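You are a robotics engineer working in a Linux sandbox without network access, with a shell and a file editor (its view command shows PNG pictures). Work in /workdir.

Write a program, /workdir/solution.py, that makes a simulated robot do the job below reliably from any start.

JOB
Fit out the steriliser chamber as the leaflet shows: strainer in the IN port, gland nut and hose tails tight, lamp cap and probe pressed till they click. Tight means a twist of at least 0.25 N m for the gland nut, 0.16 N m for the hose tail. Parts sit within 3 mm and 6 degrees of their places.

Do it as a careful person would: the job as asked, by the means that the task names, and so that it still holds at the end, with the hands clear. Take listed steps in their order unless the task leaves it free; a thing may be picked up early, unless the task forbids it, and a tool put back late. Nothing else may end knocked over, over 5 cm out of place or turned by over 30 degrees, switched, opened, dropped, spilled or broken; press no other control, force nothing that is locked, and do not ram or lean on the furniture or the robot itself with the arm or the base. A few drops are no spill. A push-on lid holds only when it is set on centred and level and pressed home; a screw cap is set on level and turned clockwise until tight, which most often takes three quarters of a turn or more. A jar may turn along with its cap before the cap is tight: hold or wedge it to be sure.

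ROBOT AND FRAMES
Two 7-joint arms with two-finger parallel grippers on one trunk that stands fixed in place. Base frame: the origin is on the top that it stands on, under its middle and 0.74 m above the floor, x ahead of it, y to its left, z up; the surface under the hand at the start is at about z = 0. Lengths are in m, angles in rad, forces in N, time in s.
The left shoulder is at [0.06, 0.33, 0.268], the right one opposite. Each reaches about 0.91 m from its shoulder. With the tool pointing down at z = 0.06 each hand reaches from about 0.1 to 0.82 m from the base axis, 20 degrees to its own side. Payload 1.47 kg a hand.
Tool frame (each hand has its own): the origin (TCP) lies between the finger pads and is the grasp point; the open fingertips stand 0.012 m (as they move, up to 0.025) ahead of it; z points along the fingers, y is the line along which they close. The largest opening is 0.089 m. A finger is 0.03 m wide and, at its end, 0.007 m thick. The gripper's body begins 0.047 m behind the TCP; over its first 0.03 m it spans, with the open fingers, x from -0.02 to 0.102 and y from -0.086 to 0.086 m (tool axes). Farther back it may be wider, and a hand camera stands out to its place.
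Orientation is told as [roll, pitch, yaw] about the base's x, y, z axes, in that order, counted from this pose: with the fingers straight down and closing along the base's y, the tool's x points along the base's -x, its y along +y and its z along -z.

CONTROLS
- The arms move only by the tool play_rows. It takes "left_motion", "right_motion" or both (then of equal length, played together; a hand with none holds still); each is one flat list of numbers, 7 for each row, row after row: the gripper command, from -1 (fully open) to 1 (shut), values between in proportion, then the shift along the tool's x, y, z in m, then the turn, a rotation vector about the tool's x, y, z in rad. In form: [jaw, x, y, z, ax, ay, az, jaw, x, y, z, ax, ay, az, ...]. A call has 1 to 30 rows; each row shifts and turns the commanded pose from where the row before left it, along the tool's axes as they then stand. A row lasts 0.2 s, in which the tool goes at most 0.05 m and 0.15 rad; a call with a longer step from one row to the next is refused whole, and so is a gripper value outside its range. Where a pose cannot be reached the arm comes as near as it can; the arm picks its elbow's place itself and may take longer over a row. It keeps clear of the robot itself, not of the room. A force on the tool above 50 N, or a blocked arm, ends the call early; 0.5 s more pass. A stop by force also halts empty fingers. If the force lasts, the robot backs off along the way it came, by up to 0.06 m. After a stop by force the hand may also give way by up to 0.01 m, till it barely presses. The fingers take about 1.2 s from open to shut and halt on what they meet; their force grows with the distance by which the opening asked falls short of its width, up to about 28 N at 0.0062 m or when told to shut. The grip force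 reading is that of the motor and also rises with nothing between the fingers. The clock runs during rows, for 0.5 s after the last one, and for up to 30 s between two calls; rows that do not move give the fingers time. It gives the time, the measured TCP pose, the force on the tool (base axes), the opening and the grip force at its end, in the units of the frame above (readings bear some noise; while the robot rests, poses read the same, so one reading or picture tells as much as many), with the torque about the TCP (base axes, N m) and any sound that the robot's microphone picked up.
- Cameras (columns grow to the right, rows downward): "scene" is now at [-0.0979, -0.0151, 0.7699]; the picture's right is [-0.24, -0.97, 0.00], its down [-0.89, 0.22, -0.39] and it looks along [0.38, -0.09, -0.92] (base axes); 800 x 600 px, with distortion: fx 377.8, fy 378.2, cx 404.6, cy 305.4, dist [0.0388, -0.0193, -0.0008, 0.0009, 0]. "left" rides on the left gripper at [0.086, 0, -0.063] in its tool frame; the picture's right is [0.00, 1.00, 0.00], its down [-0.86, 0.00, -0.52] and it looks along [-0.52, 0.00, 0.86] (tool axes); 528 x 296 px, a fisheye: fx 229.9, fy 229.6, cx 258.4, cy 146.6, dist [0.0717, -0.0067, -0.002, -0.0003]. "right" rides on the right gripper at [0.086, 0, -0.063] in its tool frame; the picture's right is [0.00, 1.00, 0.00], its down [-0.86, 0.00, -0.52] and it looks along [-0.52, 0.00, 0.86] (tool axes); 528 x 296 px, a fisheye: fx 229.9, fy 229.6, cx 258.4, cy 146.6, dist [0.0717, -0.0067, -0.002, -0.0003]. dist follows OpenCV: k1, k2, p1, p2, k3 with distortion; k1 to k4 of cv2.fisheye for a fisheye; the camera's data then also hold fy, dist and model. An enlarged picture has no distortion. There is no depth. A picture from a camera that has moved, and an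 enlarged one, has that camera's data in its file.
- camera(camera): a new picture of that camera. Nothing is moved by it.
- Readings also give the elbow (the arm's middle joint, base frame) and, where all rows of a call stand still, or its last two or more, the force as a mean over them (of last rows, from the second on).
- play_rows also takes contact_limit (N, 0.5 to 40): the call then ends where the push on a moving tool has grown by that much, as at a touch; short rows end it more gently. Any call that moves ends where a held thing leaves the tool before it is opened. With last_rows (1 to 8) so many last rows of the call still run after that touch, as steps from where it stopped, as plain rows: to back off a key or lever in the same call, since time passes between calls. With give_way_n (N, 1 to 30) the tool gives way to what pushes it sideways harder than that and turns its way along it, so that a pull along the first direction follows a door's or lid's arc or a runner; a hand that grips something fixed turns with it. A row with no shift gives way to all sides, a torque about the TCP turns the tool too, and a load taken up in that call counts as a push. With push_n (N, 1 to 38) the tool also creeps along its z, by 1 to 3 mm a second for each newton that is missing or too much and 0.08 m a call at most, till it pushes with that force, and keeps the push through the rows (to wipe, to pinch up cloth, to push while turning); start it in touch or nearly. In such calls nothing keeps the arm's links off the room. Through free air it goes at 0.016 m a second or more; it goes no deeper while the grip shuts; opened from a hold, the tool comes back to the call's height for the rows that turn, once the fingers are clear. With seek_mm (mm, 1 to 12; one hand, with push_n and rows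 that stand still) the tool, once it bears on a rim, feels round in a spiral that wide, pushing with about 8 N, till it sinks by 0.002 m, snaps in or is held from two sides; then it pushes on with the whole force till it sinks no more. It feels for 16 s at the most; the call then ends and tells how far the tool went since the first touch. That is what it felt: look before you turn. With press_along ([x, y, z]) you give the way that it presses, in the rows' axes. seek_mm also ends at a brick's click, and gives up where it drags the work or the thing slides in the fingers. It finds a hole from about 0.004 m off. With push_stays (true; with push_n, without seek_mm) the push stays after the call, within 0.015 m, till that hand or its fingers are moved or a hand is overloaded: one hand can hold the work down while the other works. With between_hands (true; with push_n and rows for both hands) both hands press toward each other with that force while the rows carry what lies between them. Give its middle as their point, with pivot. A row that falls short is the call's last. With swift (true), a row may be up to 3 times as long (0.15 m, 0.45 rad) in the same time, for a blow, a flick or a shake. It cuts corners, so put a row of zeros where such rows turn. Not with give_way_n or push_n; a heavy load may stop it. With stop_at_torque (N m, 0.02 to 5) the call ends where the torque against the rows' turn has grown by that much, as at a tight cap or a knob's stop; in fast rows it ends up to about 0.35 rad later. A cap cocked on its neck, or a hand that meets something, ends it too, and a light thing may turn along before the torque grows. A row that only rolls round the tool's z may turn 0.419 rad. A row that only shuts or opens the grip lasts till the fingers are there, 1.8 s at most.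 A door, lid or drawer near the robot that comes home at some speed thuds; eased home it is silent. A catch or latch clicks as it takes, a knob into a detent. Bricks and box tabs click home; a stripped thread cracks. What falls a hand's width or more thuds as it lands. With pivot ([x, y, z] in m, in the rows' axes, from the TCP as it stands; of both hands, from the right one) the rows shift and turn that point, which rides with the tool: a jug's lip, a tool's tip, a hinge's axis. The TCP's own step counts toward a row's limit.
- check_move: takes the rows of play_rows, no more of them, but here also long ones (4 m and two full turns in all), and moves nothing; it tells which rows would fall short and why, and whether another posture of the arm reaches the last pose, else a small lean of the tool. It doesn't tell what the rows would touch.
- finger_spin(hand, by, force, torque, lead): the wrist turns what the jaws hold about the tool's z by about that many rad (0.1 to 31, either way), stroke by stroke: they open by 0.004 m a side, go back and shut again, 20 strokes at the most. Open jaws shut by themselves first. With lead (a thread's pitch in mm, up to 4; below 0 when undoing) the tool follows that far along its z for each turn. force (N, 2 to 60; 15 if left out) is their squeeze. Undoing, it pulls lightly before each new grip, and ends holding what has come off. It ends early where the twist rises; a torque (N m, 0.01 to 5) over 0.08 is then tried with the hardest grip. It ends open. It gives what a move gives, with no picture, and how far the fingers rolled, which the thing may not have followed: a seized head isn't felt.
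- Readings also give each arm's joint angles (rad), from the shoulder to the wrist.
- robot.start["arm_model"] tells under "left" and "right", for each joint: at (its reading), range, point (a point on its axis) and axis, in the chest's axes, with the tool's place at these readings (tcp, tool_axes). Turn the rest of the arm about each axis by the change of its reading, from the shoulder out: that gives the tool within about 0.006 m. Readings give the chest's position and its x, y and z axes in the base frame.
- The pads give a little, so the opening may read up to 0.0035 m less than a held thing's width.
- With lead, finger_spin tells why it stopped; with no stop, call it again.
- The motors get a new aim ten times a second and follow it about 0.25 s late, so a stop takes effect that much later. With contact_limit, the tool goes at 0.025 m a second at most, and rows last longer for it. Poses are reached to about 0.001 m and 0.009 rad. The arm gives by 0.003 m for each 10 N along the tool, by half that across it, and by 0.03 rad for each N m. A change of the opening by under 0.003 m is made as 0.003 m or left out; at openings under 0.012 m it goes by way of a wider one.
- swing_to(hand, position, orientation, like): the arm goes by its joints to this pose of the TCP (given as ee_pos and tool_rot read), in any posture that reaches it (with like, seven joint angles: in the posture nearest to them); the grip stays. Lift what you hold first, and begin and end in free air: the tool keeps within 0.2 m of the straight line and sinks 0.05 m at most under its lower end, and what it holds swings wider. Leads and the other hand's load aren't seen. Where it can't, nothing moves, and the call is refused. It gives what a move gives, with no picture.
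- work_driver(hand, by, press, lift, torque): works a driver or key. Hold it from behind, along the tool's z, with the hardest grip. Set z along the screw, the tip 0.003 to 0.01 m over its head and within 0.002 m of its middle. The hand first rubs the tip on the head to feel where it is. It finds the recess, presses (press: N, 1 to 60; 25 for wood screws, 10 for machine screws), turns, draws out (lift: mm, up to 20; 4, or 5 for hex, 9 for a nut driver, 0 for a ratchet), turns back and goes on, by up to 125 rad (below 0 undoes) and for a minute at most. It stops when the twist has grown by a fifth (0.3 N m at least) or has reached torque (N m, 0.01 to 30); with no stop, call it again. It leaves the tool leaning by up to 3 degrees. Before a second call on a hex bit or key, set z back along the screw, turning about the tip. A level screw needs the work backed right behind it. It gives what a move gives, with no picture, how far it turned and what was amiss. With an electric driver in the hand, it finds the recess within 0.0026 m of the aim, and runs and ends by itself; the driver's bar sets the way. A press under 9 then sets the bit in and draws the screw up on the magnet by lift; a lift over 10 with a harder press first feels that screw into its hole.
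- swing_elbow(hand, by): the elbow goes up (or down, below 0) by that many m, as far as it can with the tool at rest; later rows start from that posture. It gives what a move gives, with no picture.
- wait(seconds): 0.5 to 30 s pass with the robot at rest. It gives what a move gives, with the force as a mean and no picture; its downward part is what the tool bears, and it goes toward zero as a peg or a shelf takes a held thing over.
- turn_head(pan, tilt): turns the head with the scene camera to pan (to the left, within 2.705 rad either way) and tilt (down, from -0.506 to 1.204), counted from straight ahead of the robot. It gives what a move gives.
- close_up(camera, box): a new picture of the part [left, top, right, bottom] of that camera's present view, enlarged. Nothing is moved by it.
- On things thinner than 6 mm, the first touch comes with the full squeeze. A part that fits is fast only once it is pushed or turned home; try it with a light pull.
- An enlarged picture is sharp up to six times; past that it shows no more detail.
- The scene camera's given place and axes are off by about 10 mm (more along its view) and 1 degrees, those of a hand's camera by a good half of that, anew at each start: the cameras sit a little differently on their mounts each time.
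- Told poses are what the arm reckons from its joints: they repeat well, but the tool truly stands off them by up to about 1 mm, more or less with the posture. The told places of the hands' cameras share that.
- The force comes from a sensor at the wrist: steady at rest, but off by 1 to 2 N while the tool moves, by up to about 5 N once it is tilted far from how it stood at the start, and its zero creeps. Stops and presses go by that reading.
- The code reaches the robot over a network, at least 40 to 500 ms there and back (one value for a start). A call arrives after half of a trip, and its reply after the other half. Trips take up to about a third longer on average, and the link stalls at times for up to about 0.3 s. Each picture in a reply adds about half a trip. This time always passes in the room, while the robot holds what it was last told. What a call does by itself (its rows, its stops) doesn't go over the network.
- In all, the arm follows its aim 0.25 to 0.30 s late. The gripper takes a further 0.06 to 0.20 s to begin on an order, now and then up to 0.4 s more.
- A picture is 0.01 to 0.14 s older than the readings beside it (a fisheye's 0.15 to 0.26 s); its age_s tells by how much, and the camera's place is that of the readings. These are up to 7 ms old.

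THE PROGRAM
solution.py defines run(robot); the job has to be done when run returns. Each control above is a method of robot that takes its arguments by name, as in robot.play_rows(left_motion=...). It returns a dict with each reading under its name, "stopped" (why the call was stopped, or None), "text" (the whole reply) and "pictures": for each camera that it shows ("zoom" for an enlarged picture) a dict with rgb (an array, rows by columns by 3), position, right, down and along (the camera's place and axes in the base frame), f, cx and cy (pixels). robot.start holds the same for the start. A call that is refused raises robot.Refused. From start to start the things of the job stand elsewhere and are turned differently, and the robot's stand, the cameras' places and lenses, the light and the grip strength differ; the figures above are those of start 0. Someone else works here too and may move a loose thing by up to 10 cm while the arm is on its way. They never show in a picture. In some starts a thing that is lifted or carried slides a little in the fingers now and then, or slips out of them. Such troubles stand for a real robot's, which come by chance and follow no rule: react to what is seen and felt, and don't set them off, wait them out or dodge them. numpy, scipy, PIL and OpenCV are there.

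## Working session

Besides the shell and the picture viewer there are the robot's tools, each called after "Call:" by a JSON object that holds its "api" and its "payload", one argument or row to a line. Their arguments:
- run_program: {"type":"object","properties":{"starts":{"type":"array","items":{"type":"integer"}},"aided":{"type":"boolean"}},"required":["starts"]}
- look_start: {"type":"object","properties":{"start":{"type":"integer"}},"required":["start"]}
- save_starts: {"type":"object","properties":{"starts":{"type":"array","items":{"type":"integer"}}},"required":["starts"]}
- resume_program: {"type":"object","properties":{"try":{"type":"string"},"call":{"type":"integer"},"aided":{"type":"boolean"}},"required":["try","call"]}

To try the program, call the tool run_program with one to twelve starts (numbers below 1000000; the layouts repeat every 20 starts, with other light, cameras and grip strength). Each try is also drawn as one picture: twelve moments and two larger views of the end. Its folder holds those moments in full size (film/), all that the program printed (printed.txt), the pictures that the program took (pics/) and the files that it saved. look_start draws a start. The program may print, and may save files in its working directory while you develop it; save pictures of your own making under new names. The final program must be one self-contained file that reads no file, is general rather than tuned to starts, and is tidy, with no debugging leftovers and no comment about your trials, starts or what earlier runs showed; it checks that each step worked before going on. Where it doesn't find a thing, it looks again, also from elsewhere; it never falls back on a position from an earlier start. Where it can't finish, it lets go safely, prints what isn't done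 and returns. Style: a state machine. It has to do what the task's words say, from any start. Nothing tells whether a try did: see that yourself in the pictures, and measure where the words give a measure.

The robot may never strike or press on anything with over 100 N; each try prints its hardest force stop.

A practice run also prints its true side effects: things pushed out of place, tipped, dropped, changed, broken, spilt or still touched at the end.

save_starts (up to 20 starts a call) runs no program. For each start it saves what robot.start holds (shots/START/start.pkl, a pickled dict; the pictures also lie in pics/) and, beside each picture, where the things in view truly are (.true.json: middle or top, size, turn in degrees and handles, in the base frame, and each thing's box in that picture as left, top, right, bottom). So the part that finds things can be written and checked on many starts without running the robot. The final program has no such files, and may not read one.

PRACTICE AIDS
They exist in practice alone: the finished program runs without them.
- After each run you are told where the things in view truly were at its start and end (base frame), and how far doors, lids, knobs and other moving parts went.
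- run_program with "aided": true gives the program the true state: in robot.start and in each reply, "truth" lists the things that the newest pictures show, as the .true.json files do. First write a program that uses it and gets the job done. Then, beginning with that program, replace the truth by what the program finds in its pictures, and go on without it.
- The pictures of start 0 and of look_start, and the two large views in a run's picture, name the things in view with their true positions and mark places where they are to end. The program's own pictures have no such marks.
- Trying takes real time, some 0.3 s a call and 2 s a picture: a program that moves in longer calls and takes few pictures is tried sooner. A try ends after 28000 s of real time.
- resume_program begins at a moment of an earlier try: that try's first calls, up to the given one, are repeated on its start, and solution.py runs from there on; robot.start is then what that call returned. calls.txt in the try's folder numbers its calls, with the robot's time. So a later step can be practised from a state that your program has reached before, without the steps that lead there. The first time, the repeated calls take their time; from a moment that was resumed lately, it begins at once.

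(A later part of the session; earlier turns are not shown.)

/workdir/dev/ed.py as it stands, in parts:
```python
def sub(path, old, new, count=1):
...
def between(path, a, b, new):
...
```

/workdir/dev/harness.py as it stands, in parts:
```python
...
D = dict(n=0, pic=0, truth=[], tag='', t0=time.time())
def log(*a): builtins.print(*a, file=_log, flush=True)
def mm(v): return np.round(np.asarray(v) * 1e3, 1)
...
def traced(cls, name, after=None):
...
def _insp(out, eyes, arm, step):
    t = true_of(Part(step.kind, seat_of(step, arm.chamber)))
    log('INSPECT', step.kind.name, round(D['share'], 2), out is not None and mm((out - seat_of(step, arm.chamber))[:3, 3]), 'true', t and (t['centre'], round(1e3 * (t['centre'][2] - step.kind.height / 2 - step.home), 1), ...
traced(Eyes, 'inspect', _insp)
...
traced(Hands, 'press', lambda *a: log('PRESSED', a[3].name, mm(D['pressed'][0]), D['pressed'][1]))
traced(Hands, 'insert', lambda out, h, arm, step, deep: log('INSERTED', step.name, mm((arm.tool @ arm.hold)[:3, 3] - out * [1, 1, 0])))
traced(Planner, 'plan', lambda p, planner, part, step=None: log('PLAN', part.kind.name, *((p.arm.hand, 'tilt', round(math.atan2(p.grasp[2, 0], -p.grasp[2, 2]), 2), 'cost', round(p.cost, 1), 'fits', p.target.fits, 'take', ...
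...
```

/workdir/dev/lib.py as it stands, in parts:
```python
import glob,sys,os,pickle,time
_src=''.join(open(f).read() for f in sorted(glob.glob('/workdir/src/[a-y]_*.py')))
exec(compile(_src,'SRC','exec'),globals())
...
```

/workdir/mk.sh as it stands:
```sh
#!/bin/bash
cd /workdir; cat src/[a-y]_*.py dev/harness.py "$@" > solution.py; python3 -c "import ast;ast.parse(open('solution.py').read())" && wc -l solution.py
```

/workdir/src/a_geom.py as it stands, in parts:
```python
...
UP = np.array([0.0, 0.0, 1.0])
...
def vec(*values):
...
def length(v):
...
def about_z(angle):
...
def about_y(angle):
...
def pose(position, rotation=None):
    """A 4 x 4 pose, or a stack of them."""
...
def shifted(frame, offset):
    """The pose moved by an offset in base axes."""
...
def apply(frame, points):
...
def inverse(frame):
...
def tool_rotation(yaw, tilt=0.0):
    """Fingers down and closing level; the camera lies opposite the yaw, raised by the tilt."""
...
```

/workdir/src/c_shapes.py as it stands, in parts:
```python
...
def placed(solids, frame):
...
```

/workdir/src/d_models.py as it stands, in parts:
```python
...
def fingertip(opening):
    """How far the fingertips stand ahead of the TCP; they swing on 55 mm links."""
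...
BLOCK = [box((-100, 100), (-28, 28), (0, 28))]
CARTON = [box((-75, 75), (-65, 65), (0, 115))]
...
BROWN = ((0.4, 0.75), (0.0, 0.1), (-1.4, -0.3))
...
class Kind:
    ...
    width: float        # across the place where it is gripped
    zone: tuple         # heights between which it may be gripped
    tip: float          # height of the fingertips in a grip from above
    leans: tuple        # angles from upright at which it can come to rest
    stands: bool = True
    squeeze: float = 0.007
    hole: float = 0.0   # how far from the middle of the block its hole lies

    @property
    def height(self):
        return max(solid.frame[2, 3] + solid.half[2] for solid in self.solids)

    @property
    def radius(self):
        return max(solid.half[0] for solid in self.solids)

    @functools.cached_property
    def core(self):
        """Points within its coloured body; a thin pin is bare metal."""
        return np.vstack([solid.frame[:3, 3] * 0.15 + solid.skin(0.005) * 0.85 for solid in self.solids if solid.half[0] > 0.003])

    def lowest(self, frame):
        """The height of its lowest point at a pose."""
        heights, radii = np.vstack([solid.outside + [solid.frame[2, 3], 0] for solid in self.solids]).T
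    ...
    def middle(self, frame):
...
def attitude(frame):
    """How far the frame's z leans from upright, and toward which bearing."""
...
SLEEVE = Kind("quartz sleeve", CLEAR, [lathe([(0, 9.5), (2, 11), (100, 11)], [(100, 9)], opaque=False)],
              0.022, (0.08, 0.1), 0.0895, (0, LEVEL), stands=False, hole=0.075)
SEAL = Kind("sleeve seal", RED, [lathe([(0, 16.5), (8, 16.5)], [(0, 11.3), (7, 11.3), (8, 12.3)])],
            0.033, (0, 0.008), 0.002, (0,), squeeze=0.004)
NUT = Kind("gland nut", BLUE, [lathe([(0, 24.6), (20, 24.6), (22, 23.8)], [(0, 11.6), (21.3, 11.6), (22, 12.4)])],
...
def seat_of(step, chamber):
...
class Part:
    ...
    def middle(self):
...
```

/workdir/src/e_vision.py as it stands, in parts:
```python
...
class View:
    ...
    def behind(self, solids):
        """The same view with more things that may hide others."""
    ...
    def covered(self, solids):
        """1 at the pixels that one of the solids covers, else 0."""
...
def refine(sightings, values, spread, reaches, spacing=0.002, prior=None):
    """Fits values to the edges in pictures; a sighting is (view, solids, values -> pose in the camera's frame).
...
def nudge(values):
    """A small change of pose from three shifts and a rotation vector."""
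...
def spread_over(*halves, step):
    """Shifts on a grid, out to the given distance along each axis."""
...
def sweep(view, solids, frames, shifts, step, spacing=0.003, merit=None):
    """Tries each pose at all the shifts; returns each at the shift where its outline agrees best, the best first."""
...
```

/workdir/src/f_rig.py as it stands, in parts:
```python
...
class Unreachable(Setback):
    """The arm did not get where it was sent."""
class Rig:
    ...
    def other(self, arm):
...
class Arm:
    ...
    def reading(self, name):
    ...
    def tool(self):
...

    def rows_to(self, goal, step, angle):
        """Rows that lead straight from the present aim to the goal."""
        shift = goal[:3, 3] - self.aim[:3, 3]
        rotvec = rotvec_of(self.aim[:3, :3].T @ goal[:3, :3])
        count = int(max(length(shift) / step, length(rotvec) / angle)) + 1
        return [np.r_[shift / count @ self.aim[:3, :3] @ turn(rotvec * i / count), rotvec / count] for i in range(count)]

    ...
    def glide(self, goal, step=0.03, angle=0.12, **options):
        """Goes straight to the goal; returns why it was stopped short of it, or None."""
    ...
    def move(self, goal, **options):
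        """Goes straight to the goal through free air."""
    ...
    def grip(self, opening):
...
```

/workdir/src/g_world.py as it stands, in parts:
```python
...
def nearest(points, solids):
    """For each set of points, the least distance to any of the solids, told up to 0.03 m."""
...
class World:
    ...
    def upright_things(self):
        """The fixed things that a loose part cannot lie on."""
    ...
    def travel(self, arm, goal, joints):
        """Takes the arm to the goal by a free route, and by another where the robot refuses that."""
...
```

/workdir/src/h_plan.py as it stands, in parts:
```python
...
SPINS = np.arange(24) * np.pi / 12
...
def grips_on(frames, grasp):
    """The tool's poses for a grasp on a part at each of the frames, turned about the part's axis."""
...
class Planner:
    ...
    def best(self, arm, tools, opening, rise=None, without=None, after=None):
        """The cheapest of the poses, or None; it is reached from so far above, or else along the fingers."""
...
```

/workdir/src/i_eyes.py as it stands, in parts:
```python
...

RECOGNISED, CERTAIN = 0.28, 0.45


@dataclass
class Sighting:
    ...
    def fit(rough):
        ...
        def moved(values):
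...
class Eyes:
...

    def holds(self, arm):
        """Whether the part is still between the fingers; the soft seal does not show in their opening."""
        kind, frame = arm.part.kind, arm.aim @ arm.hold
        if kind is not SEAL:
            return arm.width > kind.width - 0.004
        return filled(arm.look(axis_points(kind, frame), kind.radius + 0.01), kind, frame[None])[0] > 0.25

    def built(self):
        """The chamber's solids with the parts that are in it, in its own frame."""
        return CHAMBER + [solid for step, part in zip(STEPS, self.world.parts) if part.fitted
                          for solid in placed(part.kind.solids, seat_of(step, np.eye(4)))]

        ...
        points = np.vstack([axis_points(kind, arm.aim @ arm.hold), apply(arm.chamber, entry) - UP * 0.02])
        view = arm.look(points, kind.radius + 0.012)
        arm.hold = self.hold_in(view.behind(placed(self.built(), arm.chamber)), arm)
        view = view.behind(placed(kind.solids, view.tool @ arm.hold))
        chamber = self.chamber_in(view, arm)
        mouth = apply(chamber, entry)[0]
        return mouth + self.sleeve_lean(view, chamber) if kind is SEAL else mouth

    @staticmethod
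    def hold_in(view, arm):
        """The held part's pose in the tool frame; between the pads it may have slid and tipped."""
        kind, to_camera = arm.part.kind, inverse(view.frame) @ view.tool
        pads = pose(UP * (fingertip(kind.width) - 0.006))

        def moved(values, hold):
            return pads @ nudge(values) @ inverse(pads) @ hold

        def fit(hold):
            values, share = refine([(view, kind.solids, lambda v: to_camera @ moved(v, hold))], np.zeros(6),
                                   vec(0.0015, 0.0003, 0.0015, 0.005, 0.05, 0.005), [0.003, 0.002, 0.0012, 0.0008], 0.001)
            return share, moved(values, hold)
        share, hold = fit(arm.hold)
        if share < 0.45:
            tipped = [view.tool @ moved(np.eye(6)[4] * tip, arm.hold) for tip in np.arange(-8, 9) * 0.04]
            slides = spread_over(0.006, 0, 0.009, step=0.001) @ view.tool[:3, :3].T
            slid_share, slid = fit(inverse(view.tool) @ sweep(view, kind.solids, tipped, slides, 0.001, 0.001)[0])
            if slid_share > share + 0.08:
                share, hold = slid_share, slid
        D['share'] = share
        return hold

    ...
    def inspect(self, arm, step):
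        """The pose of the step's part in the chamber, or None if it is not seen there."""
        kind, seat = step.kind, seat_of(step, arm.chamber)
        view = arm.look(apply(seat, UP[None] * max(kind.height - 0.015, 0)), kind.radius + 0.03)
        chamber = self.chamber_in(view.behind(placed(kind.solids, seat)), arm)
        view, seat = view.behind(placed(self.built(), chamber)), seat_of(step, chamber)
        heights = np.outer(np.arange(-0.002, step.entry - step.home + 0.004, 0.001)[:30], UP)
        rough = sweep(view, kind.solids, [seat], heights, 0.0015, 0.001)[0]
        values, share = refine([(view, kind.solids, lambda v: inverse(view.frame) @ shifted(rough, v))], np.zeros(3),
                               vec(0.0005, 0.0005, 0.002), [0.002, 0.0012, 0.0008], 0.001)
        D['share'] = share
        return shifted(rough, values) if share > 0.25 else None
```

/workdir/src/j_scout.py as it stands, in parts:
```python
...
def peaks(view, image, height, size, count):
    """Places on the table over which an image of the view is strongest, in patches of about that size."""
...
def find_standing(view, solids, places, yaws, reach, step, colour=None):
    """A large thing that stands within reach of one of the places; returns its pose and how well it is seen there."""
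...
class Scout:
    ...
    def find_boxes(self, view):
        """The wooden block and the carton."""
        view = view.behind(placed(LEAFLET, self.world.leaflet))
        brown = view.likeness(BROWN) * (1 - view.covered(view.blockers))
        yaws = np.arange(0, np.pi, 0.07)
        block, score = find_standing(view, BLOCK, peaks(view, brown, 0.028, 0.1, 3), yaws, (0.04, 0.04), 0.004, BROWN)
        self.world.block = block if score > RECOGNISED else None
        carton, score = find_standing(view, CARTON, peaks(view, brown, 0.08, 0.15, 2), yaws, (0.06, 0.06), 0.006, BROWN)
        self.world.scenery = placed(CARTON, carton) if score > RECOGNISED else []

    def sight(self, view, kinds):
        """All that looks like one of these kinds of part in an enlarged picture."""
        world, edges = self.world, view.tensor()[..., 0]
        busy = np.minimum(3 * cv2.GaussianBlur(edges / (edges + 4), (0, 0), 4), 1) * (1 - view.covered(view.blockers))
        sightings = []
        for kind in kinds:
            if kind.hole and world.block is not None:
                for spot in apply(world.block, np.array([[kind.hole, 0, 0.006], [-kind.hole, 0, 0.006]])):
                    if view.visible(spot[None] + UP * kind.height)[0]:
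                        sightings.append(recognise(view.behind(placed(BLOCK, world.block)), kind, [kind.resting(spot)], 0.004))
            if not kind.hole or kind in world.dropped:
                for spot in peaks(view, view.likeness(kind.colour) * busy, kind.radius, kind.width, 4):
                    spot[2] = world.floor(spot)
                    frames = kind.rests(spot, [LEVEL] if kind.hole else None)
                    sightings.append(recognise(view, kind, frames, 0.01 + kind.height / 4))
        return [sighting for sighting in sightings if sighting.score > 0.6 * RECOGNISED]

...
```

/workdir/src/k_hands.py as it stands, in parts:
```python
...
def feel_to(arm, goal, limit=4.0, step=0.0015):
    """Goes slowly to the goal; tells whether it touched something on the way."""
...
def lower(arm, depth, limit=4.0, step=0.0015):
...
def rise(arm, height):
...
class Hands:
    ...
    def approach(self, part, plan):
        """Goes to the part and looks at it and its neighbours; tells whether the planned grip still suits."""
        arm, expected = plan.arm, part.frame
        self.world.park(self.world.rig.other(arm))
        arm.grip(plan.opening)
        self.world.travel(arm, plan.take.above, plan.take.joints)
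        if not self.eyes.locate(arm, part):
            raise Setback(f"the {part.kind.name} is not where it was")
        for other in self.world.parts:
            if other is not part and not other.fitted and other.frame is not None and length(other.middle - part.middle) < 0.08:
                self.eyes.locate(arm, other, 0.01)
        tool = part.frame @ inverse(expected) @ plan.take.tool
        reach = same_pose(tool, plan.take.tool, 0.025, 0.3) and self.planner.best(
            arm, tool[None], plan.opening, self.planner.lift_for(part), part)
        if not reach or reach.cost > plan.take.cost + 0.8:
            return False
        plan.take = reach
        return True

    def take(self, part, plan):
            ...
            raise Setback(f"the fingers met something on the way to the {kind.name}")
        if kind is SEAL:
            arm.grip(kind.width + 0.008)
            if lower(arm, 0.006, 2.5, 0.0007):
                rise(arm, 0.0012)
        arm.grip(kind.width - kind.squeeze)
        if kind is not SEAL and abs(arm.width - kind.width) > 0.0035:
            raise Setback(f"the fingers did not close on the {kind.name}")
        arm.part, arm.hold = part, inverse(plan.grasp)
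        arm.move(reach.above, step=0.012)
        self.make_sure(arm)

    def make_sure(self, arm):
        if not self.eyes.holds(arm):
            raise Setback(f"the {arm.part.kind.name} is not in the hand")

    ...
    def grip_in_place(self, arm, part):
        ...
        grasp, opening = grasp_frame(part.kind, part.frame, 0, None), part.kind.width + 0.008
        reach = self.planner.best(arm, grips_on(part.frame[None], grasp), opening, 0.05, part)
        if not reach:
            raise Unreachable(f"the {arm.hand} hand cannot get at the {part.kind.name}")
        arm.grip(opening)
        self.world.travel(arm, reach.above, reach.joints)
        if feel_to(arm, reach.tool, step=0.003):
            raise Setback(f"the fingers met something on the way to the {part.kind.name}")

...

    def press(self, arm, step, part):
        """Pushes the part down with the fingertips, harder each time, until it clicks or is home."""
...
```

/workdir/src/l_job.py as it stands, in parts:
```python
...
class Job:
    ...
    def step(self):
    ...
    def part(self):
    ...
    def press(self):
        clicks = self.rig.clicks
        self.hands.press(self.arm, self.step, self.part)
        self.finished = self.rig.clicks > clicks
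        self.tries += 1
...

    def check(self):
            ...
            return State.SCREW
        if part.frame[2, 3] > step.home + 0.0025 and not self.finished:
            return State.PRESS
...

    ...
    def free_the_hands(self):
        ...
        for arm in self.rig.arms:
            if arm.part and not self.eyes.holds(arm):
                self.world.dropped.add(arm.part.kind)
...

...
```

View /workdir/pics/m.png

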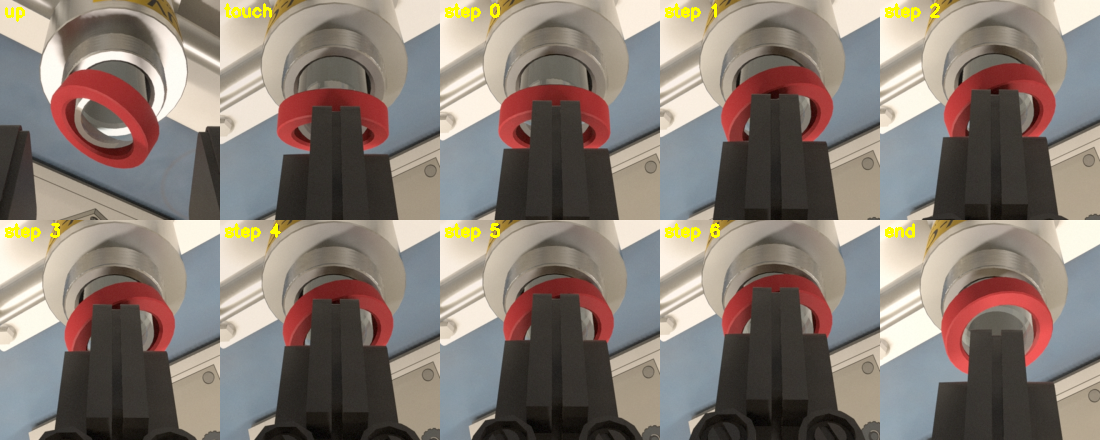

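```bash
cd /workdir && cat dev/ed.py && cat > dev/e1.py <<'E'
from ed import *
S='/workdir/src/'
sub(S+'d_models.py','0.033, (0, 0.008), 0.002, (0,), squeeze=0.004)','0.033, (0, 0.008), 0.002, (0,), squeeze=0.013)')
between(S+'i_eyes.py','    def holds(self, arm):','    def built(self):','')
sub(S+'f_rig.py','''    def rows_to(self, goal, step, angle):''','''    @property
    def holding(self):
        """Whether its part is still between the fingers; the soft seal shows only in their force."""
        if self.part.kind is SEAL:
            return self.reading("finger_force") > 1
        return self.width > self.part.kind.width - 0.004

    def rows_to(self, goal, step, angle):''')
sub(S+'k_hands.py','''    def make_sure(self, arm):
        if not self.eyes.holds(arm):''','''    @staticmethod
    def make_sure(arm):
        if not arm.holding:''')
sub(S+'l_job.py','if arm.part and not self.eyes.holds(arm):','if arm.part and not arm.holding:')
sub(S+'i_eyes.py','''        pads = pose(UP * (fingertip(kind.width) - 0.006))
''','''        pads = pose(UP * (fingertip(kind.width) - 0.006))
        squash = np.diag([1, arm.width / kind.width + 0.01 if kind is SEAL else 1, 1, 1])
''')
sub(S+'i_eyes.py','lambda v: to_camera @ moved(v, hold))], np.zeros(6),','lambda v: to_camera @ moved(v, hold) @ squash)], np.zeros(6),')
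sub(S+'i_eyes.py','''            slid_share, slid = fit(inverse(view.tool) @ sweep(view, kind.solids, tipped, slides, 0.001, 0.001)[0])
''','''            rough = sweep(view, kind.solids, tipped @ squash, slides, 0.001, 0.001)[0] @ inverse(squash)
            slid_share, slid = fit(inverse(view.tool) @ rough)
''')
between(S+'i_eyes.py','''        heights = np.outer(np.arange(-0.002, step.entry''',None,'''        if kind is SEAL:
            frames = [shifted(seat, UP * 0.004) @ pose(np.zeros(3), about_z(bearing)) @ pose([aside, 0, above], about_y(lean))
                      @ pose(UP * -0.004) for aside, above, lean in SEAL_RESTS for bearing in (SPINS if lean else [0])]
            shifts, spread = spread_over(0.001, 0.001, 0.001, step=0.001), vec(0.001, 0.001, 0.002, 0.1, 0.1, 0.001)
        else:
            frames, shifts = [seat], np.outer(np.arange(-0.002, step.entry - step.home + 0.004, 0.001)[:30], UP)
            spread = vec(0.0005, 0.0005, 0.002, 0.01, 0.01, 0.001)
        rough = sweep(view, kind.solids, frames, shifts, 0.0015, 0.001)[0]
        values, share = refine([(view, kind.solids, lambda v: inverse(view.frame) @ rough @ nudge(v))], np.zeros(6), spread,
                               [0.002, 0.0012, 0.0008], 0.001)
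        D['share'] = share
        return rough @ nudge(values) if share > 0.25 else None
''')
sub(S+'i_eyes.py','''RECOGNISED, CERTAIN = 0.28, 0.45
''','''RECOGNISED, CERTAIN = 0.28, 0.45
# How the seal can rest on the sleeve: its middle aside of and above its place, and its lean.
SEAL_RESTS = ((0, 0, 0), (0, 0.003, 0), (0, 0.013, 0), (0.0005, 0.004, 0.22), (0.0015, 0.007, 0.4), (0.003, 0.008, 0.56))
''')
between(S+'k_hands.py','    def press(self, arm, step, part):',None,'''    def hover(self, arm, part, tools, opening, height):
        """Brings the fingers to that height over the handiest of the poses, which it returns."""
        reach = self.planner.best(arm, tools, opening, height + 0.01, part)
        if not reach:
            raise Unreachable(f"the {arm.hand} hand cannot get at the {part.kind.name}")
        arm.grip(opening)
        self.world.travel(arm, reach.above, reach.joints)
        rise(arm, -0.01)
        return reach.tool

    def press(self, arm, step, part):
        """Pushes the part down with the shut fingertips, harder each time, until it clicks or is home."""
        rig, above = self.world.rig, part.frame[2, 3] - step.home + 0.005
        home = seat_of(step, arm.chamber)[:3, 3] + UP * (step.kind.height + fingertip(0))
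        self.hover(arm, part, pose(home + UP * 0.001, [tool_rotation(yaw) for yaw in SPINS]), 0.0, above)
        clicks = rig.clicks
        for force in (25, 40, None) if step.press else (4, 8):
            depth = arm.aim[2, 3] - home[2] + 0.0003 * (force or 50) * step.press
            arm.glide(shifted(arm.aim, -UP * depth), step=0.001, **({"contact_limit": force} if force else {}))
            if rig.clicks > clicks or arm.tool[2, 3] + 0.0003 * arm.force[2] < home[2] + 0.001:
                break
        D['pressed'] = arm.tool[2, 3] - home[2], rig.clicks - clicks
        rise(arm, above + 0.01)

    def ease_on(self, arm, step, part):
        """Strokes the high side of a tipped seal outward over the sleeve's rim, then pushes it down beside the sleeve."""
        lean, bearing = attitude(part.frame)
        low_side, rim = vec(math.cos(bearing), math.sin(bearing), 0), apply(arm.chamber, UP[None] * step.entry)[0]
        yaws = bearing + np.pi / 2 + np.add.outer([0, np.pi], [0, -0.3, 0.3]).ravel() if lean > 0.1 else SPINS
        top = part.middle[2] + 0.0165 * math.sin(lean) + 0.004 - rim[2]
        tools = pose(rim + UP * (fingertip(0) + 0.001), [tool_rotation(yaw) for yaw in yaws])
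        over_rim = self.hover(arm, part, tools, 0.0, max(top, 0) + 0.003)
        if part.middle[2] > rim[2] - 0.004:
            arm.move(shifted(arm.aim, -0.003 * low_side * (lean > 0.1)))
            for _ in range(2):
                if not feel_to(arm, shifted(over_rim, -0.009 * low_side * (lean > 0.1)), 6, 0.001):
                    break
            rise(arm, 0.008)
        opening = SLEEVE.width + 0.003
        arm.grip(opening)
        arm.move(shifted(over_rim, UP * (0.008 + fingertip(opening) - fingertip(0))))
        lower(arm, arm.aim[2, 3] - fingertip(opening) - step.home - SEAL.height + 0.001, 5, 0.001)
        D['pressed'] = arm.tool[2, 3] - fingertip(opening) - step.home - SEAL.height, 0
        rise(arm, 0.02)
''')
sub(S+'k_hands.py','''        reach = self.planner.best(arm, grips_on(part.frame[None], grasp), opening, 0.05, part)
        if not reach:
            raise Unreachable(f"the {arm.hand} hand cannot get at the {part.kind.name}")
        arm.grip(opening)
        self.world.travel(arm, reach.above, reach.joints)
        if feel_to(arm, reach.tool, step=0.003):''','''        if feel_to(arm, self.hover(arm, part, grips_on(part.frame[None], grasp), opening, 0.04), step=0.003):''')
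sub(S+'l_job.py','''        self.hands.press(self.arm, self.step, self.part)
''','''        (self.hands.ease_on if self.step.kind is SEAL else self.hands.press)(self.arm, self.step, self.part)
''')
sub(S+'l_job.py','''        if part.frame[2, 3] > step.home + 0.0025 and not self.finished:''','''        if not self.finished and (part.frame[2, 3] > step.home + 0.0025 or attitude(part.frame)[0] > 0.1):''')
sub(S+'k_hands.py','''            if other is not part and not other.fitted and other.frame is not None and length(other.middle - part.middle) < 0.08:
''','''            loose = other is not part and not other.fitted and other.frame is not None and not other.in_block
            if loose and length(other.middle - part.middle) < 0.08:
''')
between(S+'j_scout.py','''        block, score = find_standing(view, BLOCK''','''    def sight(self''','''        carton, score = find_standing(view, CARTON, peaks(view, brown, 0.08, 0.15, 2), yaws, (0.06, 0.06), 0.006, BROWN)
        self.world.scenery = placed(CARTON, carton) if score > RECOGNISED else []
        view = view.behind(self.world.scenery)
        brown *= 1 - cv2.dilate(view.covered(self.world.scenery), np.ones((15, 15)))
        block, score = find_standing(view, BLOCK, peaks(view, brown, 0.028, 0.1, 3), yaws, (0.04, 0.04), 0.004, BROWN)
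        self.world.block = block if score > RECOGNISED else None

''')
sub(S+'j_scout.py','''        return [sighting for sighting in sightings if sighting.score > 0.6 * RECOGNISED]''','''        fixed = world.upright_things()
        return [sighting for sighting in sightings if sighting.score > 0.6 * RECOGNISED
                and nearest(apply(sighting.frame, sighting.kind.core)[None], fixed)[0] > -0.004]''')
sub('/workdir/dev/harness.py',"traced(Hands, 'insert',","traced(Hands, 'ease_on', lambda *a: log('EASED', mm(D['pressed'][0])))\ntraced(Hands, 'insert',")
sub('/workdir/dev/harness.py',"out is not None and mm((out - seat_of(step, arm.chamber))[:3, 3]),","out is not None and (mm((out - seat_of(step, arm.chamber))[:3, 3]), np.degrees(attitude(out)).round()),")
E
cd dev && python3 e1.py && cd .. && ./mk.sh dev/none.py && cat > st.sh <<'E'
#!/bin/bash
# st.sh run [from-pattern] : terse state lines
for r in runs/$1*; do echo "== $r"; sed -n "/${2:-.}/,\$p" $r/log.txt | grep -v "^  #" | grep "${3:-.}" | sed -e 's/array//g' -e 's/np.float64//g' -e 's/  */ /g' -e 's/, /,/g' -e 's/\[ /[/g' -e 's/ \]/]/g' | cut -c1-${W:-170} | head -${N:-200}; done
E
chmod +x st.sh
```

```text
def sub(path, old, new, count=1):
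    s=open('/workdir/'+path).read(); assert old in s, (path, old[:60]); open('/workdir/'+path,'w').write(s.replace(old,new,count))
def between(path, a, b, new):
    s=open('/workdir/'+path).read(); i=s.index(a); j=s.index(b,i) if b else len(s); open('/workdir/'+path,'w').write(s[:i]+new+s[j:])Traceback (most recent call last):
  File "/workdir/dev/e1.py", line 3, in <module>
    sub(S+'d_models.py','0.033, (0, 0.008), 0.002, (0,), squeeze=0.004)','0.033, (0, 0.008), 0.002, (0,), squeeze=0.013)')
    ~~~^^^^^^^^^^^^^^^^^^^^^^^^^^^^^^^^^^^^^^^^^^^^^^^^^^^^^^^^^^^^^^^^^^^^^^^^^^^^^^^^^^^^^^^^^^^^^^^^^^^^^^^^^^^^^^^^^^^
  File "/workdir/dev/ed.py", line 2, in sub
    s=open('/workdir/'+path).read(); assert old in s, (path, old[:60]); open('/workdir/'+path,'w').write(s.replace(old,new,count))
      ~~~~^^^^^^^^^^^^^^^^^^
FileNotFoundError: [Errno 2] No such file or directory: '/workdir//workdir/src/d_models.py'
chmod: cannot access 'st.sh': No such file or directory
```

Call:
{"api": "run_program", "payload": {
  "starts": [0,1,2,3],
  "aided": true
}}

```text
start 0: the program crashed; ended at 9 s after 6 calls; force stops 0; side effects: none; picture: runs/027_start0/film.png
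truly, at the start (base frame, m): quartz sleeve middle [0.315, 0.234, 0.056], turned -81.0 degrees; sleeve seal middle [0.164, 0.012, 0.004], turned -90.0 degrees; purple lamp middle [0.324, 0.18, 0.065], turned -81.0 degrees; inlet strainer middle [0.093, 0.019, 0.016], turned 146.0 degrees; gland nut middle [0.183, -0.458, 0.011], turned 147.0 degrees; lamp cap middle [0.29, -0.334, 0.016], turned 112.0 degrees; hose tail middle [0.334, -0.213, 0.016], turned -102.0 degrees; hose tail middle [0.192, -0.082, 0.016], turned -137.0 degrees; temperature probe middle [0.417, 0.341, 0.01], turned 9.0 degrees; leaflet middle [0.536, -0.012, 0.133], turned -90.0 degrees; lamp block middle [0.327, 0.16, 0.014], turned -81.0 degrees
truly, at the end (base frame, m): quartz sleeve middle [0.315, 0.234, 0.056], turned -81.0 degrees; sleeve seal middle [0.164, 0.012, 0.004], turned -90.0 degrees; purple lamp middle [0.324, 0.18, 0.065], turned -81.0 degrees; inlet strainer middle [0.093, 0.019, 0.016], turned 146.0 degrees; gland nut middle [0.183, -0.458, 0.011], turned 147.0 degrees; lamp cap middle [0.29, -0.334, 0.016], turned 112.0 degrees; hose tail middle [0.334, -0.213, 0.016], turned -102.0 degrees; hose tail middle [0.192, -0.082, 0.016], turned -137.0 degrees; temperature probe middle [0.417, 0.341, 0.01], turned 9.0 degrees; leaflet middle [0.536, -0.012, 0.133], turned -90.0 degrees; lamp block middle [0.327, 0.16, 0.014], turned -81.0 degrees
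Traceback (most recent call last):
  File "solution.py", line 2292, in run
    arm.move(pose(top + UP * (tip + 0.02) + 0.002 * low, tool_rotation(yaw)))
    ~~~~~~~~^^^^^^^^^^^^^^^^^^^^^^^^^^^^^^^^^^^^^^^^^^^^^^^^^^^^^^^^^^^^^^^^^
  File "solution.py", line 866, in move
    raise Unreachable(f"the {self.hand} hand fell short")
<run_path>.Unreachable: the left hand fell short

start 1: the program crashed; ended at 8 s after 6 calls; force stops 0; side effects: none; picture: runs/027_start1/film.png
truly, at the start (base frame, m): quartz sleeve middle [0.375, 0.306, 0.056], turned -107.0 degrees; sleeve seal middle [0.199, -0.053, 0.004], turned -15.0 degrees; purple lamp middle [0.359, 0.254, 0.065], turned -107.0 degrees; inlet strainer middle [0.216, 0.127, 0.016], turned 122.0 degrees; gland nut middle [0.38, -0.275, 0.011], turned -50.0 degrees; lamp cap middle [0.442, -0.189, 0.016], turned 148.0 degrees; hose tail middle [0.079, -0.086, 0.016], turned -119.0 degrees; hose tail middle [0.315, -0.36, 0.016], turned -166.0 degrees; temperature probe middle [0.218, 0.01, 0.01], turned 10.0 degrees; lamp block middle [0.353, 0.235, 0.014], turned -107.0 degrees; leaflet middle [0.598, 0.039, 0.133], turned -87.0 degrees
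truly, at the end (base frame, m): quartz sleeve middle [0.375, 0.306, 0.056], turned -107.0 degrees; sleeve seal middle [0.199, -0.053, 0.004], turned -15.0 degrees; purple lamp middle [0.359, 0.254, 0.065], turned -107.0 degrees; inlet strainer middle [0.216, 0.127, 0.016], turned 122.0 degrees; gland nut middle [0.38, -0.275, 0.011], turned -50.0 degrees; lamp cap middle [0.442, -0.189, 0.016], turned 148.0 degrees; hose tail middle [0.079, -0.086, 0.016], turned -119.0 degrees; hose tail middle [0.315, -0.36, 0.016], turned -166.0 degrees; temperature probe middle [0.218, 0.01, 0.01], turned 10.0 degrees; leaflet middle [0.598, 0.039, 0.133], turned -87.0 degrees; lamp block middle [0.353, 0.235, 0.014], turned -107.0 degrees
Traceback (most recent call last):
  File "solution.py", line 2292, in run
    arm.move(pose(top + UP * (tip + 0.02) + 0.002 * low, tool_rotation(yaw)))
    ~~~~~~~~^^^^^^^^^^^^^^^^^^^^^^^^^^^^^^^^^^^^^^^^^^^^^^^^^^^^^^^^^^^^^^^^^
  File "solution.py", line 866, in move
    raise Unreachable(f"the {self.hand} hand fell short")
<run_path>.Unreachable: the left hand fell short

start 2: the program crashed; ended at 8 s after 6 calls; force stops 0; side effects: none; picture: runs/027_start2/film.png
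truly, at the start (base frame, m): quartz sleeve middle [0.299, 0.241, 0.056], turned -113.0 degrees; sleeve seal middle [0.092, -0.051, 0.004], turned -86.0 degrees; purple lamp middle [0.277, 0.19, 0.065], turned -113.0 degrees; inlet strainer middle [0.173, 0.113, 0.016], turned -166.0 degrees; gland nut middle [0.261, -0.225, 0.011], turned -98.0 degrees; lamp cap middle [0.168, -0.143, 0.016], turned 165.0 degrees; hose tail middle [0.03, -0.093, 0.016], turned -32.0 degrees; hose tail middle [0.292, -0.332, 0.016], turned -22.0 degrees; temperature probe middle [0.12, 0.121, 0.01], turned -81.0 degrees; leaflet middle [0.469, 0.029, 0.133], turned -87.0 degrees; lamp block middle [0.27, 0.172, 0.014], turned -113.0 degrees; thread tape middle [0.52, 0.38, 0.008], turned -90.0 degrees; pipe tee middle [0.558, 0.474, 0.013], turned -60.0 degrees
truly, at the end (base frame, m): quartz sleeve middle [0.299, 0.241, 0.056], turned -113.0 degrees; sleeve seal middle [0.092, -0.051, 0.004], turned -86.0 degrees; purple lamp middle [0.277, 0.19, 0.065], turned -113.0 degrees; inlet strainer middle [0.173, 0.113, 0.016], turned -166.0 degrees; gland nut middle [0.261, -0.225, 0.011], turned -98.0 degrees; lamp cap middle [0.168, -0.143, 0.016], turned 165.0 degrees; hose tail middle [0.03, -0.093, 0.016], turned -32.0 degrees; hose tail middle [0.292, -0.332, 0.016], turned -22.0 degrees; temperature probe middle [0.12, 0.121, 0.01], turned -81.0 degrees; leaflet middle [0.469, 0.029, 0.133], turned -87.0 degrees; lamp block middle [0.27, 0.172, 0.014], turned -113.0 degrees; thread tape middle [0.52, 0.38, 0.008], turned -90.0 degrees
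Traceback (most recent call last):
  File "solution.py", line 2292, in run
    arm.move(pose(top + UP * (tip + 0.02) + 0.002 * low, tool_rotation(yaw)))
    ~~~~~~~~^^^^^^^^^^^^^^^^^^^^^^^^^^^^^^^^^^^^^^^^^^^^^^^^^^^^^^^^^^^^^^^^^
  File "solution.py", line 866, in move
    raise Unreachable(f"the {self.hand} hand fell short")
<run_path>.Unreachable: the left hand fell short

start 3: the program crashed; ended at 10 s after 6 calls; force stops 0; side effects: none; picture: runs/027_start3/film.png
truly, at the start (base frame, m): quartz sleeve middle [0.417, 0.253, 0.056], turned -115.0 degrees; sleeve seal middle [0.468, 0.026, 0.004], turned 119.0 degrees; purple lamp middle [0.394, 0.203, 0.065], turned -115.0 degrees; inlet strainer middle [0.471, -0.057, 0.016], turned -139.0 degrees; gland nut middle [0.249, -0.166, 0.011], turned -81.0 degrees; lamp cap middle [0.32, -0.424, 0.016], turned 112.0 degrees; hose tail middle [0.305, -0.249, 0.016], turned -58.0 degrees; hose tail middle [0.402, -0.324, 0.016], turned -119.0 degrees; temperature probe middle [0.153, 0.035, 0.01], turned -173.0 degrees; lamp block middle [0.386, 0.185, 0.014], turned -115.0 degrees; leaflet middle [0.614, -0.089, 0.133], turned -87.0 degrees
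truly, at the end (base frame, m): quartz sleeve middle [0.417, 0.253, 0.056], turned -115.0 degrees; sleeve seal middle [0.468, 0.026, 0.004], turned 119.0 degrees; purple lamp middle [0.394, 0.203, 0.065], turned -115.0 degrees; inlet strainer middle [0.471, -0.057, 0.016], turned -139.0 degrees; gland nut middle [0.249, -0.166, 0.011], turned -81.0 degrees; lamp cap middle [0.32, -0.424, 0.016], turned 112.0 degrees; hose tail middle [0.305, -0.249, 0.016], turned -58.0 degrees; hose tail middle [0.402, -0.324, 0.016], turned -119.0 degrees; temperature probe middle [0.153, 0.035, 0.01], turned -173.0 degrees; lamp block middle [0.386, 0.185, 0.014], turned -115.0 degrees; leaflet middle [0.614, -0.089, 0.133], turned -87.0 degrees
Traceback (most recent call last):
  File "solution.py", line 2292, in run
    arm.move(pose(top + UP * (tip + 0.02) + 0.002 * low, tool_rotation(yaw)))
    ~~~~~~~~^^^^^^^^^^^^^^^^^^^^^^^^^^^^^^^^^^^^^^^^^^^^^^^^^^^^^^^^^^^^^^^^^
  File "solution.py", line 866, in move
    raise Unreachable(f"the {self.hand} hand fell short")
<run_path>.Unreachable: the left hand fell short
```

```bash
cd /workdir && sed -i "s#'/workdir/'+path#os.path.join('/workdir',path)#g; 1i import os" dev/ed.py && cd dev && python3 e1.py && cd .. && ./mk.sh dev/none.py; cat > /workdir/st.sh <<'E'
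#!/bin/bash
# st.sh run [from-pattern] [grep] : terse state lines
cd /workdir
for r in runs/$1*; do echo "== $r"; sed -n "/${2:-.}/,\$p" $r/log.txt | grep -v "^  #" | grep "${3:-.}" | sed -e 's/array//g' -e 's/np.float64//g' -e 's/  */ /g' -e 's/, /,/g' -e 's/\[ /[/g' -e 's/ \]/]/g' | cut -c1-${W:-170} | head -${N:-200}; done
E
chmod +x /workdir/st.sh; rm -rf /workdir/runs/027*; df -h /workdir | tail -1; du -sh /workdir/runs
```

```text
2305 solution.py
/dev/vda        252G  3.7G   78G   5% /
2.0G	/workdir/runs
```

Call:
{"api": "run_program", "payload": {
  "starts": [0,1,2,3],
  "aided": true
}}

```text
start 0: the program did not end by itself; ended at 6526 s after 5494 calls; force stops 0; side effects: uv tail0 is still touched; picture: runs/028_start0/film.png
truly, at the start (base frame, m): quartz sleeve middle [0.315, 0.234, 0.056], turned -81.0 degrees; sleeve seal middle [0.164, 0.012, 0.004], turned -90.0 degrees; purple lamp middle [0.324, 0.18, 0.065], turned -81.0 degrees; inlet strainer middle [0.093, 0.019, 0.016], turned 146.0 degrees; gland nut middle [0.183, -0.458, 0.011], turned 147.0 degrees; lamp cap middle [0.29, -0.334, 0.016], turned 112.0 degrees; hose tail middle [0.334, -0.213, 0.016], turned -102.0 degrees; hose tail middle [0.192, -0.082, 0.016], turned -137.0 degrees; temperature probe middle [0.417, 0.341, 0.01], turned 9.0 degrees; leaflet middle [0.536, -0.012, 0.133], turned -90.0 degrees; lamp block middle [0.327, 0.16, 0.014], turned -81.0 degrees
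truly, at the end (base frame, m): quartz sleeve middle [0.321, -0.07, 0.068], turned -160.0 degrees; sleeve seal middle [0.32, -0.07, 0.109], turned -99.0 degrees; purple lamp middle [0.321, -0.07, 0.081], turned -80.0 degrees; inlet strainer middle [0.32, 0.01, 0.05], turned -167.0 degrees; gland nut middle [0.32, -0.07, 0.108], turned -75.0 degrees; lamp cap middle [0.32, -0.07, 0.136], turned 122.0 degrees; hose tail middle [0.32, 0.01, 0.071], turned 131.0 degrees; hose tail middle [0.192, -0.082, 0.016], turned -137.0 degrees; temperature probe middle [0.417, 0.341, 0.01], turned 9.0 degrees; lamp block middle [0.327, 0.16, 0.014], turned -81.0 degrees; leaflet middle [0.536, -0.012, 0.133], turned -90.0 degrees
TAKE: the hose tail is not where it was
SCREW: the hose tail does not get tight
SCREW: the hose tail does not get tight

start 1: the program did not end by itself; ended at 6445 s after 6000 calls; force stops 0; side effects: uv tail0 is still touched; picture: runs/028_start1/film.png
truly, at the start (base frame, m): quartz sleeve middle [0.375, 0.306, 0.056], turned -107.0 degrees; sleeve seal middle [0.199, -0.053, 0.004], turned -15.0 degrees; purple lamp middle [0.359, 0.254, 0.065], turned -107.0 degrees; inlet strainer middle [0.216, 0.127, 0.016], turned 122.0 degrees; gland nut middle [0.38, -0.275, 0.011], turned -50.0 degrees; lamp cap middle [0.442, -0.189, 0.016], turned 148.0 degrees; hose tail middle [0.079, -0.086, 0.016], turned -119.0 degrees; hose tail middle [0.315, -0.36, 0.016], turned -166.0 degrees; temperature probe middle [0.218, 0.01, 0.01], turned 10.0 degrees; lamp block middle [0.353, 0.235, 0.014], turned -107.0 degrees; leaflet middle [0.598, 0.039, 0.133], turned -87.0 degrees
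truly, at the end (base frame, m): quartz sleeve middle [0.37, -0.021, 0.068], turned 180.0 degrees; sleeve seal middle [0.369, -0.02, 0.109], turned 2.0 degrees; purple lamp middle [0.371, -0.021, 0.081], turned -108.0 degrees; inlet strainer middle [0.37, 0.06, 0.05], turned 135.0 degrees; gland nut middle [0.37, -0.02, 0.108], turned -42.0 degrees; lamp cap middle [0.37, -0.02, 0.136], turned 178.0 degrees; hose tail middle [0.37, 0.06, 0.071], turned -95.0 degrees; hose tail middle [0.315, -0.36, 0.016], turned -166.0 degrees; temperature probe middle [0.218, 0.01, 0.01], turned 10.0 degrees; lamp block middle [0.353, 0.235, 0.014], turned -107.0 degrees; leaflet middle [0.598, 0.039, 0.133], turned -87.0 degrees; thread tape middle [0.62, 0.43, 0.008], turned -90.0 degrees
SCREW: the hose tail does not get tight
SCREW: the hose tail does not get tight

start 2: the program did not end by itself; ended at 6429 s after 6394 calls; force stops 0; side effects: uv tail1 is still touched; picture: runs/028_start2/film.png
truly, at the start (base frame, m): quartz sleeve middle [0.299, 0.241, 0.056], turned -113.0 degrees; sleeve seal middle [0.092, -0.051, 0.004], turned -86.0 degrees; purple lamp middle [0.277, 0.19, 0.065], turned -113.0 degrees; inlet strainer middle [0.173, 0.113, 0.016], turned -166.0 degrees; gland nut middle [0.261, -0.225, 0.011], turned -98.0 degrees; lamp cap middle [0.168, -0.143, 0.016], turned 165.0 degrees; hose tail middle [0.03, -0.093, 0.016], turned -32.0 degrees; hose tail middle [0.292, -0.332, 0.016], turned -22.0 degrees; temperature probe middle [0.12, 0.121, 0.01], turned -81.0 degrees; leaflet middle [0.469, 0.029, 0.133], turned -87.0 degrees; lamp block middle [0.27, 0.172, 0.014], turned -113.0 degrees; thread tape middle [0.52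, 0.38, 0.008], turned -90.0 degrees; pipe tee middle [0.558, 0.474, 0.013], turned -60.0 degrees
truly, at the end (base frame, m): quartz sleeve middle [0.27, -0.07, 0.068], turned -98.0 degrees; sleeve seal middle [0.269, -0.07, 0.109], turned -38.0 degrees; purple lamp middle [0.269, -0.07, 0.081], turned -173.0 degrees; inlet strainer middle [0.368, 0.013, 0.006], turned -177.0 degrees; gland nut middle [0.27, -0.07, 0.108], turned -124.0 degrees; lamp cap middle [0.27, -0.07, 0.136], turned -119.0 degrees; hose tail middle [0.03, -0.093, 0.016], turned -32.0 degrees; hose tail middle [0.27, 0.01, 0.071], turned -135.0 degrees; temperature probe middle [0.12, 0.121, 0.01], turned -81.0 degrees; lamp block middle [0.27, 0.172, 0.014], turned -113.0 degrees; leaflet middle [0.469, 0.029, 0.133], turned -87.0 degrees
CHOOSE: there is no way to take the lamp cap
SCREW: the hose tail does not get tight
SCREW: the hose tail does not get tight

start 3: the program did not end by itself; ended at 6519 s after 4931 calls; force stops 0; side effects: uv tail0 is still touched; picture: runs/028_start3/film.png
truly, at the start (base frame, m): quartz sleeve middle [0.417, 0.253, 0.056], turned -115.0 degrees; sleeve seal middle [0.468, 0.026, 0.004], turned 119.0 degrees; purple lamp middle [0.394, 0.203, 0.065], turned -115.0 degrees; inlet strainer middle [0.471, -0.057, 0.016], turned -139.0 degrees; gland nut middle [0.249, -0.166, 0.011], turned -81.0 degrees; lamp cap middle [0.32, -0.424, 0.016], turned 112.0 degrees; hose tail middle [0.305, -0.249, 0.016], turned -58.0 degrees; hose tail middle [0.402, -0.324, 0.016], turned -119.0 degrees; temperature probe middle [0.153, 0.035, 0.01], turned -173.0 degrees; lamp block middle [0.386, 0.185, 0.014], turned -115.0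 degrees; leaflet middle [0.614, -0.089, 0.133], turned -87.0 degrees
truly, at the end (base frame, m): quartz sleeve middle [0.37, -0.071, 0.068], turned -161.0 degrees; sleeve seal middle [0.37, -0.071, 0.109], turned 131.0 degrees; purple lamp middle [0.371, -0.07, 0.081], turned -115.0 degrees; inlet strainer middle [0.37, 0.01, 0.05], turned -165.0 degrees; gland nut middle [0.37, -0.07, 0.108], turned -86.0 degrees; lamp cap middle [0.37, -0.07, 0.136], turned -146.0 degrees; hose tail middle [0.37, 0.01, 0.071], turned -56.0 degrees; hose tail middle [0.402, -0.324, 0.016], turned -119.0 degrees; temperature probe middle [0.153, 0.035, 0.01], turned -173.0 degrees; lamp block middle [0.386, 0.185, 0.014], turned -115.0 degrees; leaflet middle [0.614, -0.089, 0.133], turned -87.0 degrees; thread tape middle [0.62, 0.38, 0.008], turned -90.0 degrees
SCREW: the hose tail does not get tight
SCREW: the hose tail does not get tight
```

```bash
cd /workdir; N=75 ./st.sh 028_start0 "STATE choose seal" | grep -v "ASSIGN\|BOXES"; grep STATE runs/028_start0/log.txt | tail -3
```

```text
== runs/028_start0
STATE choose seal call 73 time 161.6 real 456
PLAN sleeve seal left tilt 0.0 cost 1.1 fits True take [164.8 12.5 26.4] put [320.5 -70.2 138.4]
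STATE take seal call 73 time 161.6 real 456
LOCATE sleeve seal True 0.77 [164.6 13. 4.] err [0.6 1. 0.] (0,[0.0,0.008]) [0. 0.]
LOCATE inlet strainer True 0.54 [92.9 19.4 16.] err [-0.1 0.4 0.] (0,[0.0,0.032]) [0. 0.]
STATE insert seal call 87 time 185.4 real 509
MEASURE sleeve seal 0.54 mouth-nom [-0.7 0.6 -0.5] foot-mouth [0.4 -1.1 15.] axis [0.001 0.001] est-true (([0.5,1.1,-0.4]),0)
INSERTED seal over the sleeve [-0. -0.2 117.7]
STATE check seal call 95 time 195.3 real 542
INSPECT sleeve seal 0.56 (([-0.2,0.8,7.1]),([26.,-49.])) true ([0.32,-0.071,0.117],(8.0),26)
STATE press seal call 98 time 198.1 real 550
EASED -0.1
STATE check seal call 109 time 215.8 real 595
INSPECT sleeve seal 0.58 (([-0. ,0.2,-1.]),([0.,96.])) true ([0.32,-0.07,0.109],(0.0),0)
STATE choose nut call 112 time 218.1 real 601
PLAN gland nut right tilt -0.5 cost 1.2 fits False take [185.6 -460.3 29.1] put [262.7 -482.7 29.1]
STATE take nut call 112 time 218.1 real 602
LOCATE gland nut True 0.69 [182.9 -458. 11.] err [-0.1 0. 0.] (0,[0.0,0.022]) [0. 0.]
STATE set_down nut call 122 time 244.5 real 657
STATE choose nut call 127 time 254.2 real 685
PLAN gland nut right tilt 0.0 cost 1.8 fits True take [260.6 -480.9 26.6] put [320.5 -70.2 123.6]
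STATE take nut call 127 time 254.2 real 685
LOCATE gland nut True 0.74 [260. -480.2 11.] err [-0. -0.2 0.] (0,[0.0,0.022]) [0. 0.]
STATE insert nut call 136 time 270.9 real 721
MEASURE gland nut 0.56 mouth-nom [-0.1 -0.7 -0.4] foot-mouth [0.4 -1.1 15.2] axis [-0.001 0.003] est-true (([-0.3,0.1,-0.2]),0)
INSERTED gland nut tight [-0.3 0.3 103.1]
STATE screw nut call 142 time 282.5 real 758
SCREWED gland nut tight [19.56 0.86 0. 3.]
STATE check nut call 244 time 454.8 real 1404
INSPECT gland nut 0.6 (([-0.2,-0.4,-0.5]),([0.,126.])) true ([0.32,-0.07,0.108],(0.0),0)
STATE choose lamp call 247 time 457.8 real 1411
PLAN purple lamp left tilt 0.0 cost 1.1 fits True take [322.8 179.9 135.9] put [320.5 -70.2 151.9]
STATE take lamp call 247 time 457.8 real 1412
LOCATE purple lamp True 0.55 [325. 180.8 65.5] err [1. 0.8 0.5] (0,[0.006,0.125]) [0. 0.]
STATE insert lamp call 257 time 482.4 real 1458
MEASURE purple lamp 0.48 mouth-nom [-0.1 0.3 0.1] foot-mouth [-2.5 0.1 13.6] axis [0.017 -0.001] est-true (([0.3,0.9,-0.8]),0)
INSERTED lamp in the sleeve [-0.3 0.1 22.1]
STATE check lamp call 267 time 502.5 real 1523
INSPECT purple lamp 0.65 (([0.5,0.2,-1.8]),([0.,-1.])) true ([0.321,-0.07,0.081],(-0.5),0)
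STATE choose cap call 270 time 505.4 real 1532
PLAN lamp cap right tilt 0.0 cost 2.0 fits True take [290.3 -334.8 32.7] put [320.5 -70.2 150.7]
STATE take cap call 270 time 505.4 real 1533
LOCATE lamp cap True 0.64 [289.9 -334.7 15.5] err [-0.1 -0.7 -0.5] (0,[0.0,0.031]) [0. 0.]
STATE insert cap call 280 time 528.8 real 1580
MEASURE lamp cap 0.59 mouth-nom [-0.1 -0.6 0.] foot-mouth [-0.6 1.5 13.7] axis [0.015 -0.015] est-true (([-0.1,-0.5,-0.8]),0)
MEASURE lamp cap 0.6 mouth-nom [-0. -0.8 0.] foot-mouth [-0.1 0.7 14.6] axis [0.003 -0.003] est-true (([-0.6,-0.3,0.1]),1)
INSERTED lamp cap clicked on [-0.3 0.6 120.3]
STATE check cap call 292 time 547.1 real 1645
INSPECT lamp cap 0.7 (([-0.7,-0.6,2.]),([0.,101.])) true ([0.32,-0.07,0.136],(2.5),0)
STATE choose strainer call 295 time 550.2 real 1654
PLAN inlet strainer right tilt -0.5 cost 1.3 fits False take [97.8 19.4 46.7] put [164.7 21.3 46.7]
STATE take strainer call 295 time 550.2 real 1656
LOCATE inlet strainer True 0.62 [94.1 18.5 16.] err [1.1 -0.5 0.] (0,[0.0,0.032]) [0. 0.]
STATE set_down strainer call 305 time 571.0 real 1694
STATE choose strainer call 310 time 581.5 real 1717
PLAN inlet strainer right tilt 0.0 cost 1.8 fits True take [160.5 20.6 45.9] put [320.6 9.8 82.4]
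STATE take strainer call 310 time 581.5 real 1717
LOCATE inlet strainer True 0.74 [159.6 20.1 16.] err [0.6 0.1 0.] (0,[0.0,0.032]) [0. 0.]
STATE insert strainer call 319 time 598.5 real 1750
MEASURE inlet strainer 0.5 mouth-nom [-0.2 -0.4 -0.2] foot-mouth [-2.8 -4.8 11.] axis [-0.004 -0.001] est-true (([-2.5,-4.4,-4.3]),0)
MEASURE inlet strainer 0.55 mouth-nom [-0.2 -0.4 -0.2] foot-mouth [-0.2 0.1 14.2] axis [-0.005 -0.005] est-true (([-2. ,-4.6,-4.]),0)
INSERTED strainer in the IN port [-3.2 -4.4 31.3]
STATE check strainer call 329 time 620.3 real 1812
INSPECT inlet strainer 0.74 (([-0.2,-0.1,-1.]),([0.,164.])) true ([0.32,0.01,0.05],(0.0),0)
STATE choose tail call 332 time 623.2 real 1819
PLAN hose tail right tilt -0.56 cost 2.5 fits False take [332.3 -221.5 28.9] put [343.3 -387.5 30.8]
STATE take tail call 332 time 623.2 real 1820
LOCATE hose tail False 0.0 [334. -213.9 16.] err [51. 71.1 0.] (90,[-0.006,0.038]) [90. -102.]
PRINT TAKE: the hose tail is not where it was
STATE recover tail call 337 time 633.8 real 1842
STATE find_parts tail call 339 time 639.9 real 1853
STATE choose tail call 357 time 684.6 real 1983
STATE recover tail call 4480 time 5383.7 real 23407
STATE check tail call 4482 time 5388.2 real 23423
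STATE screw tail call 4485 time 5390.7 real 23437
```

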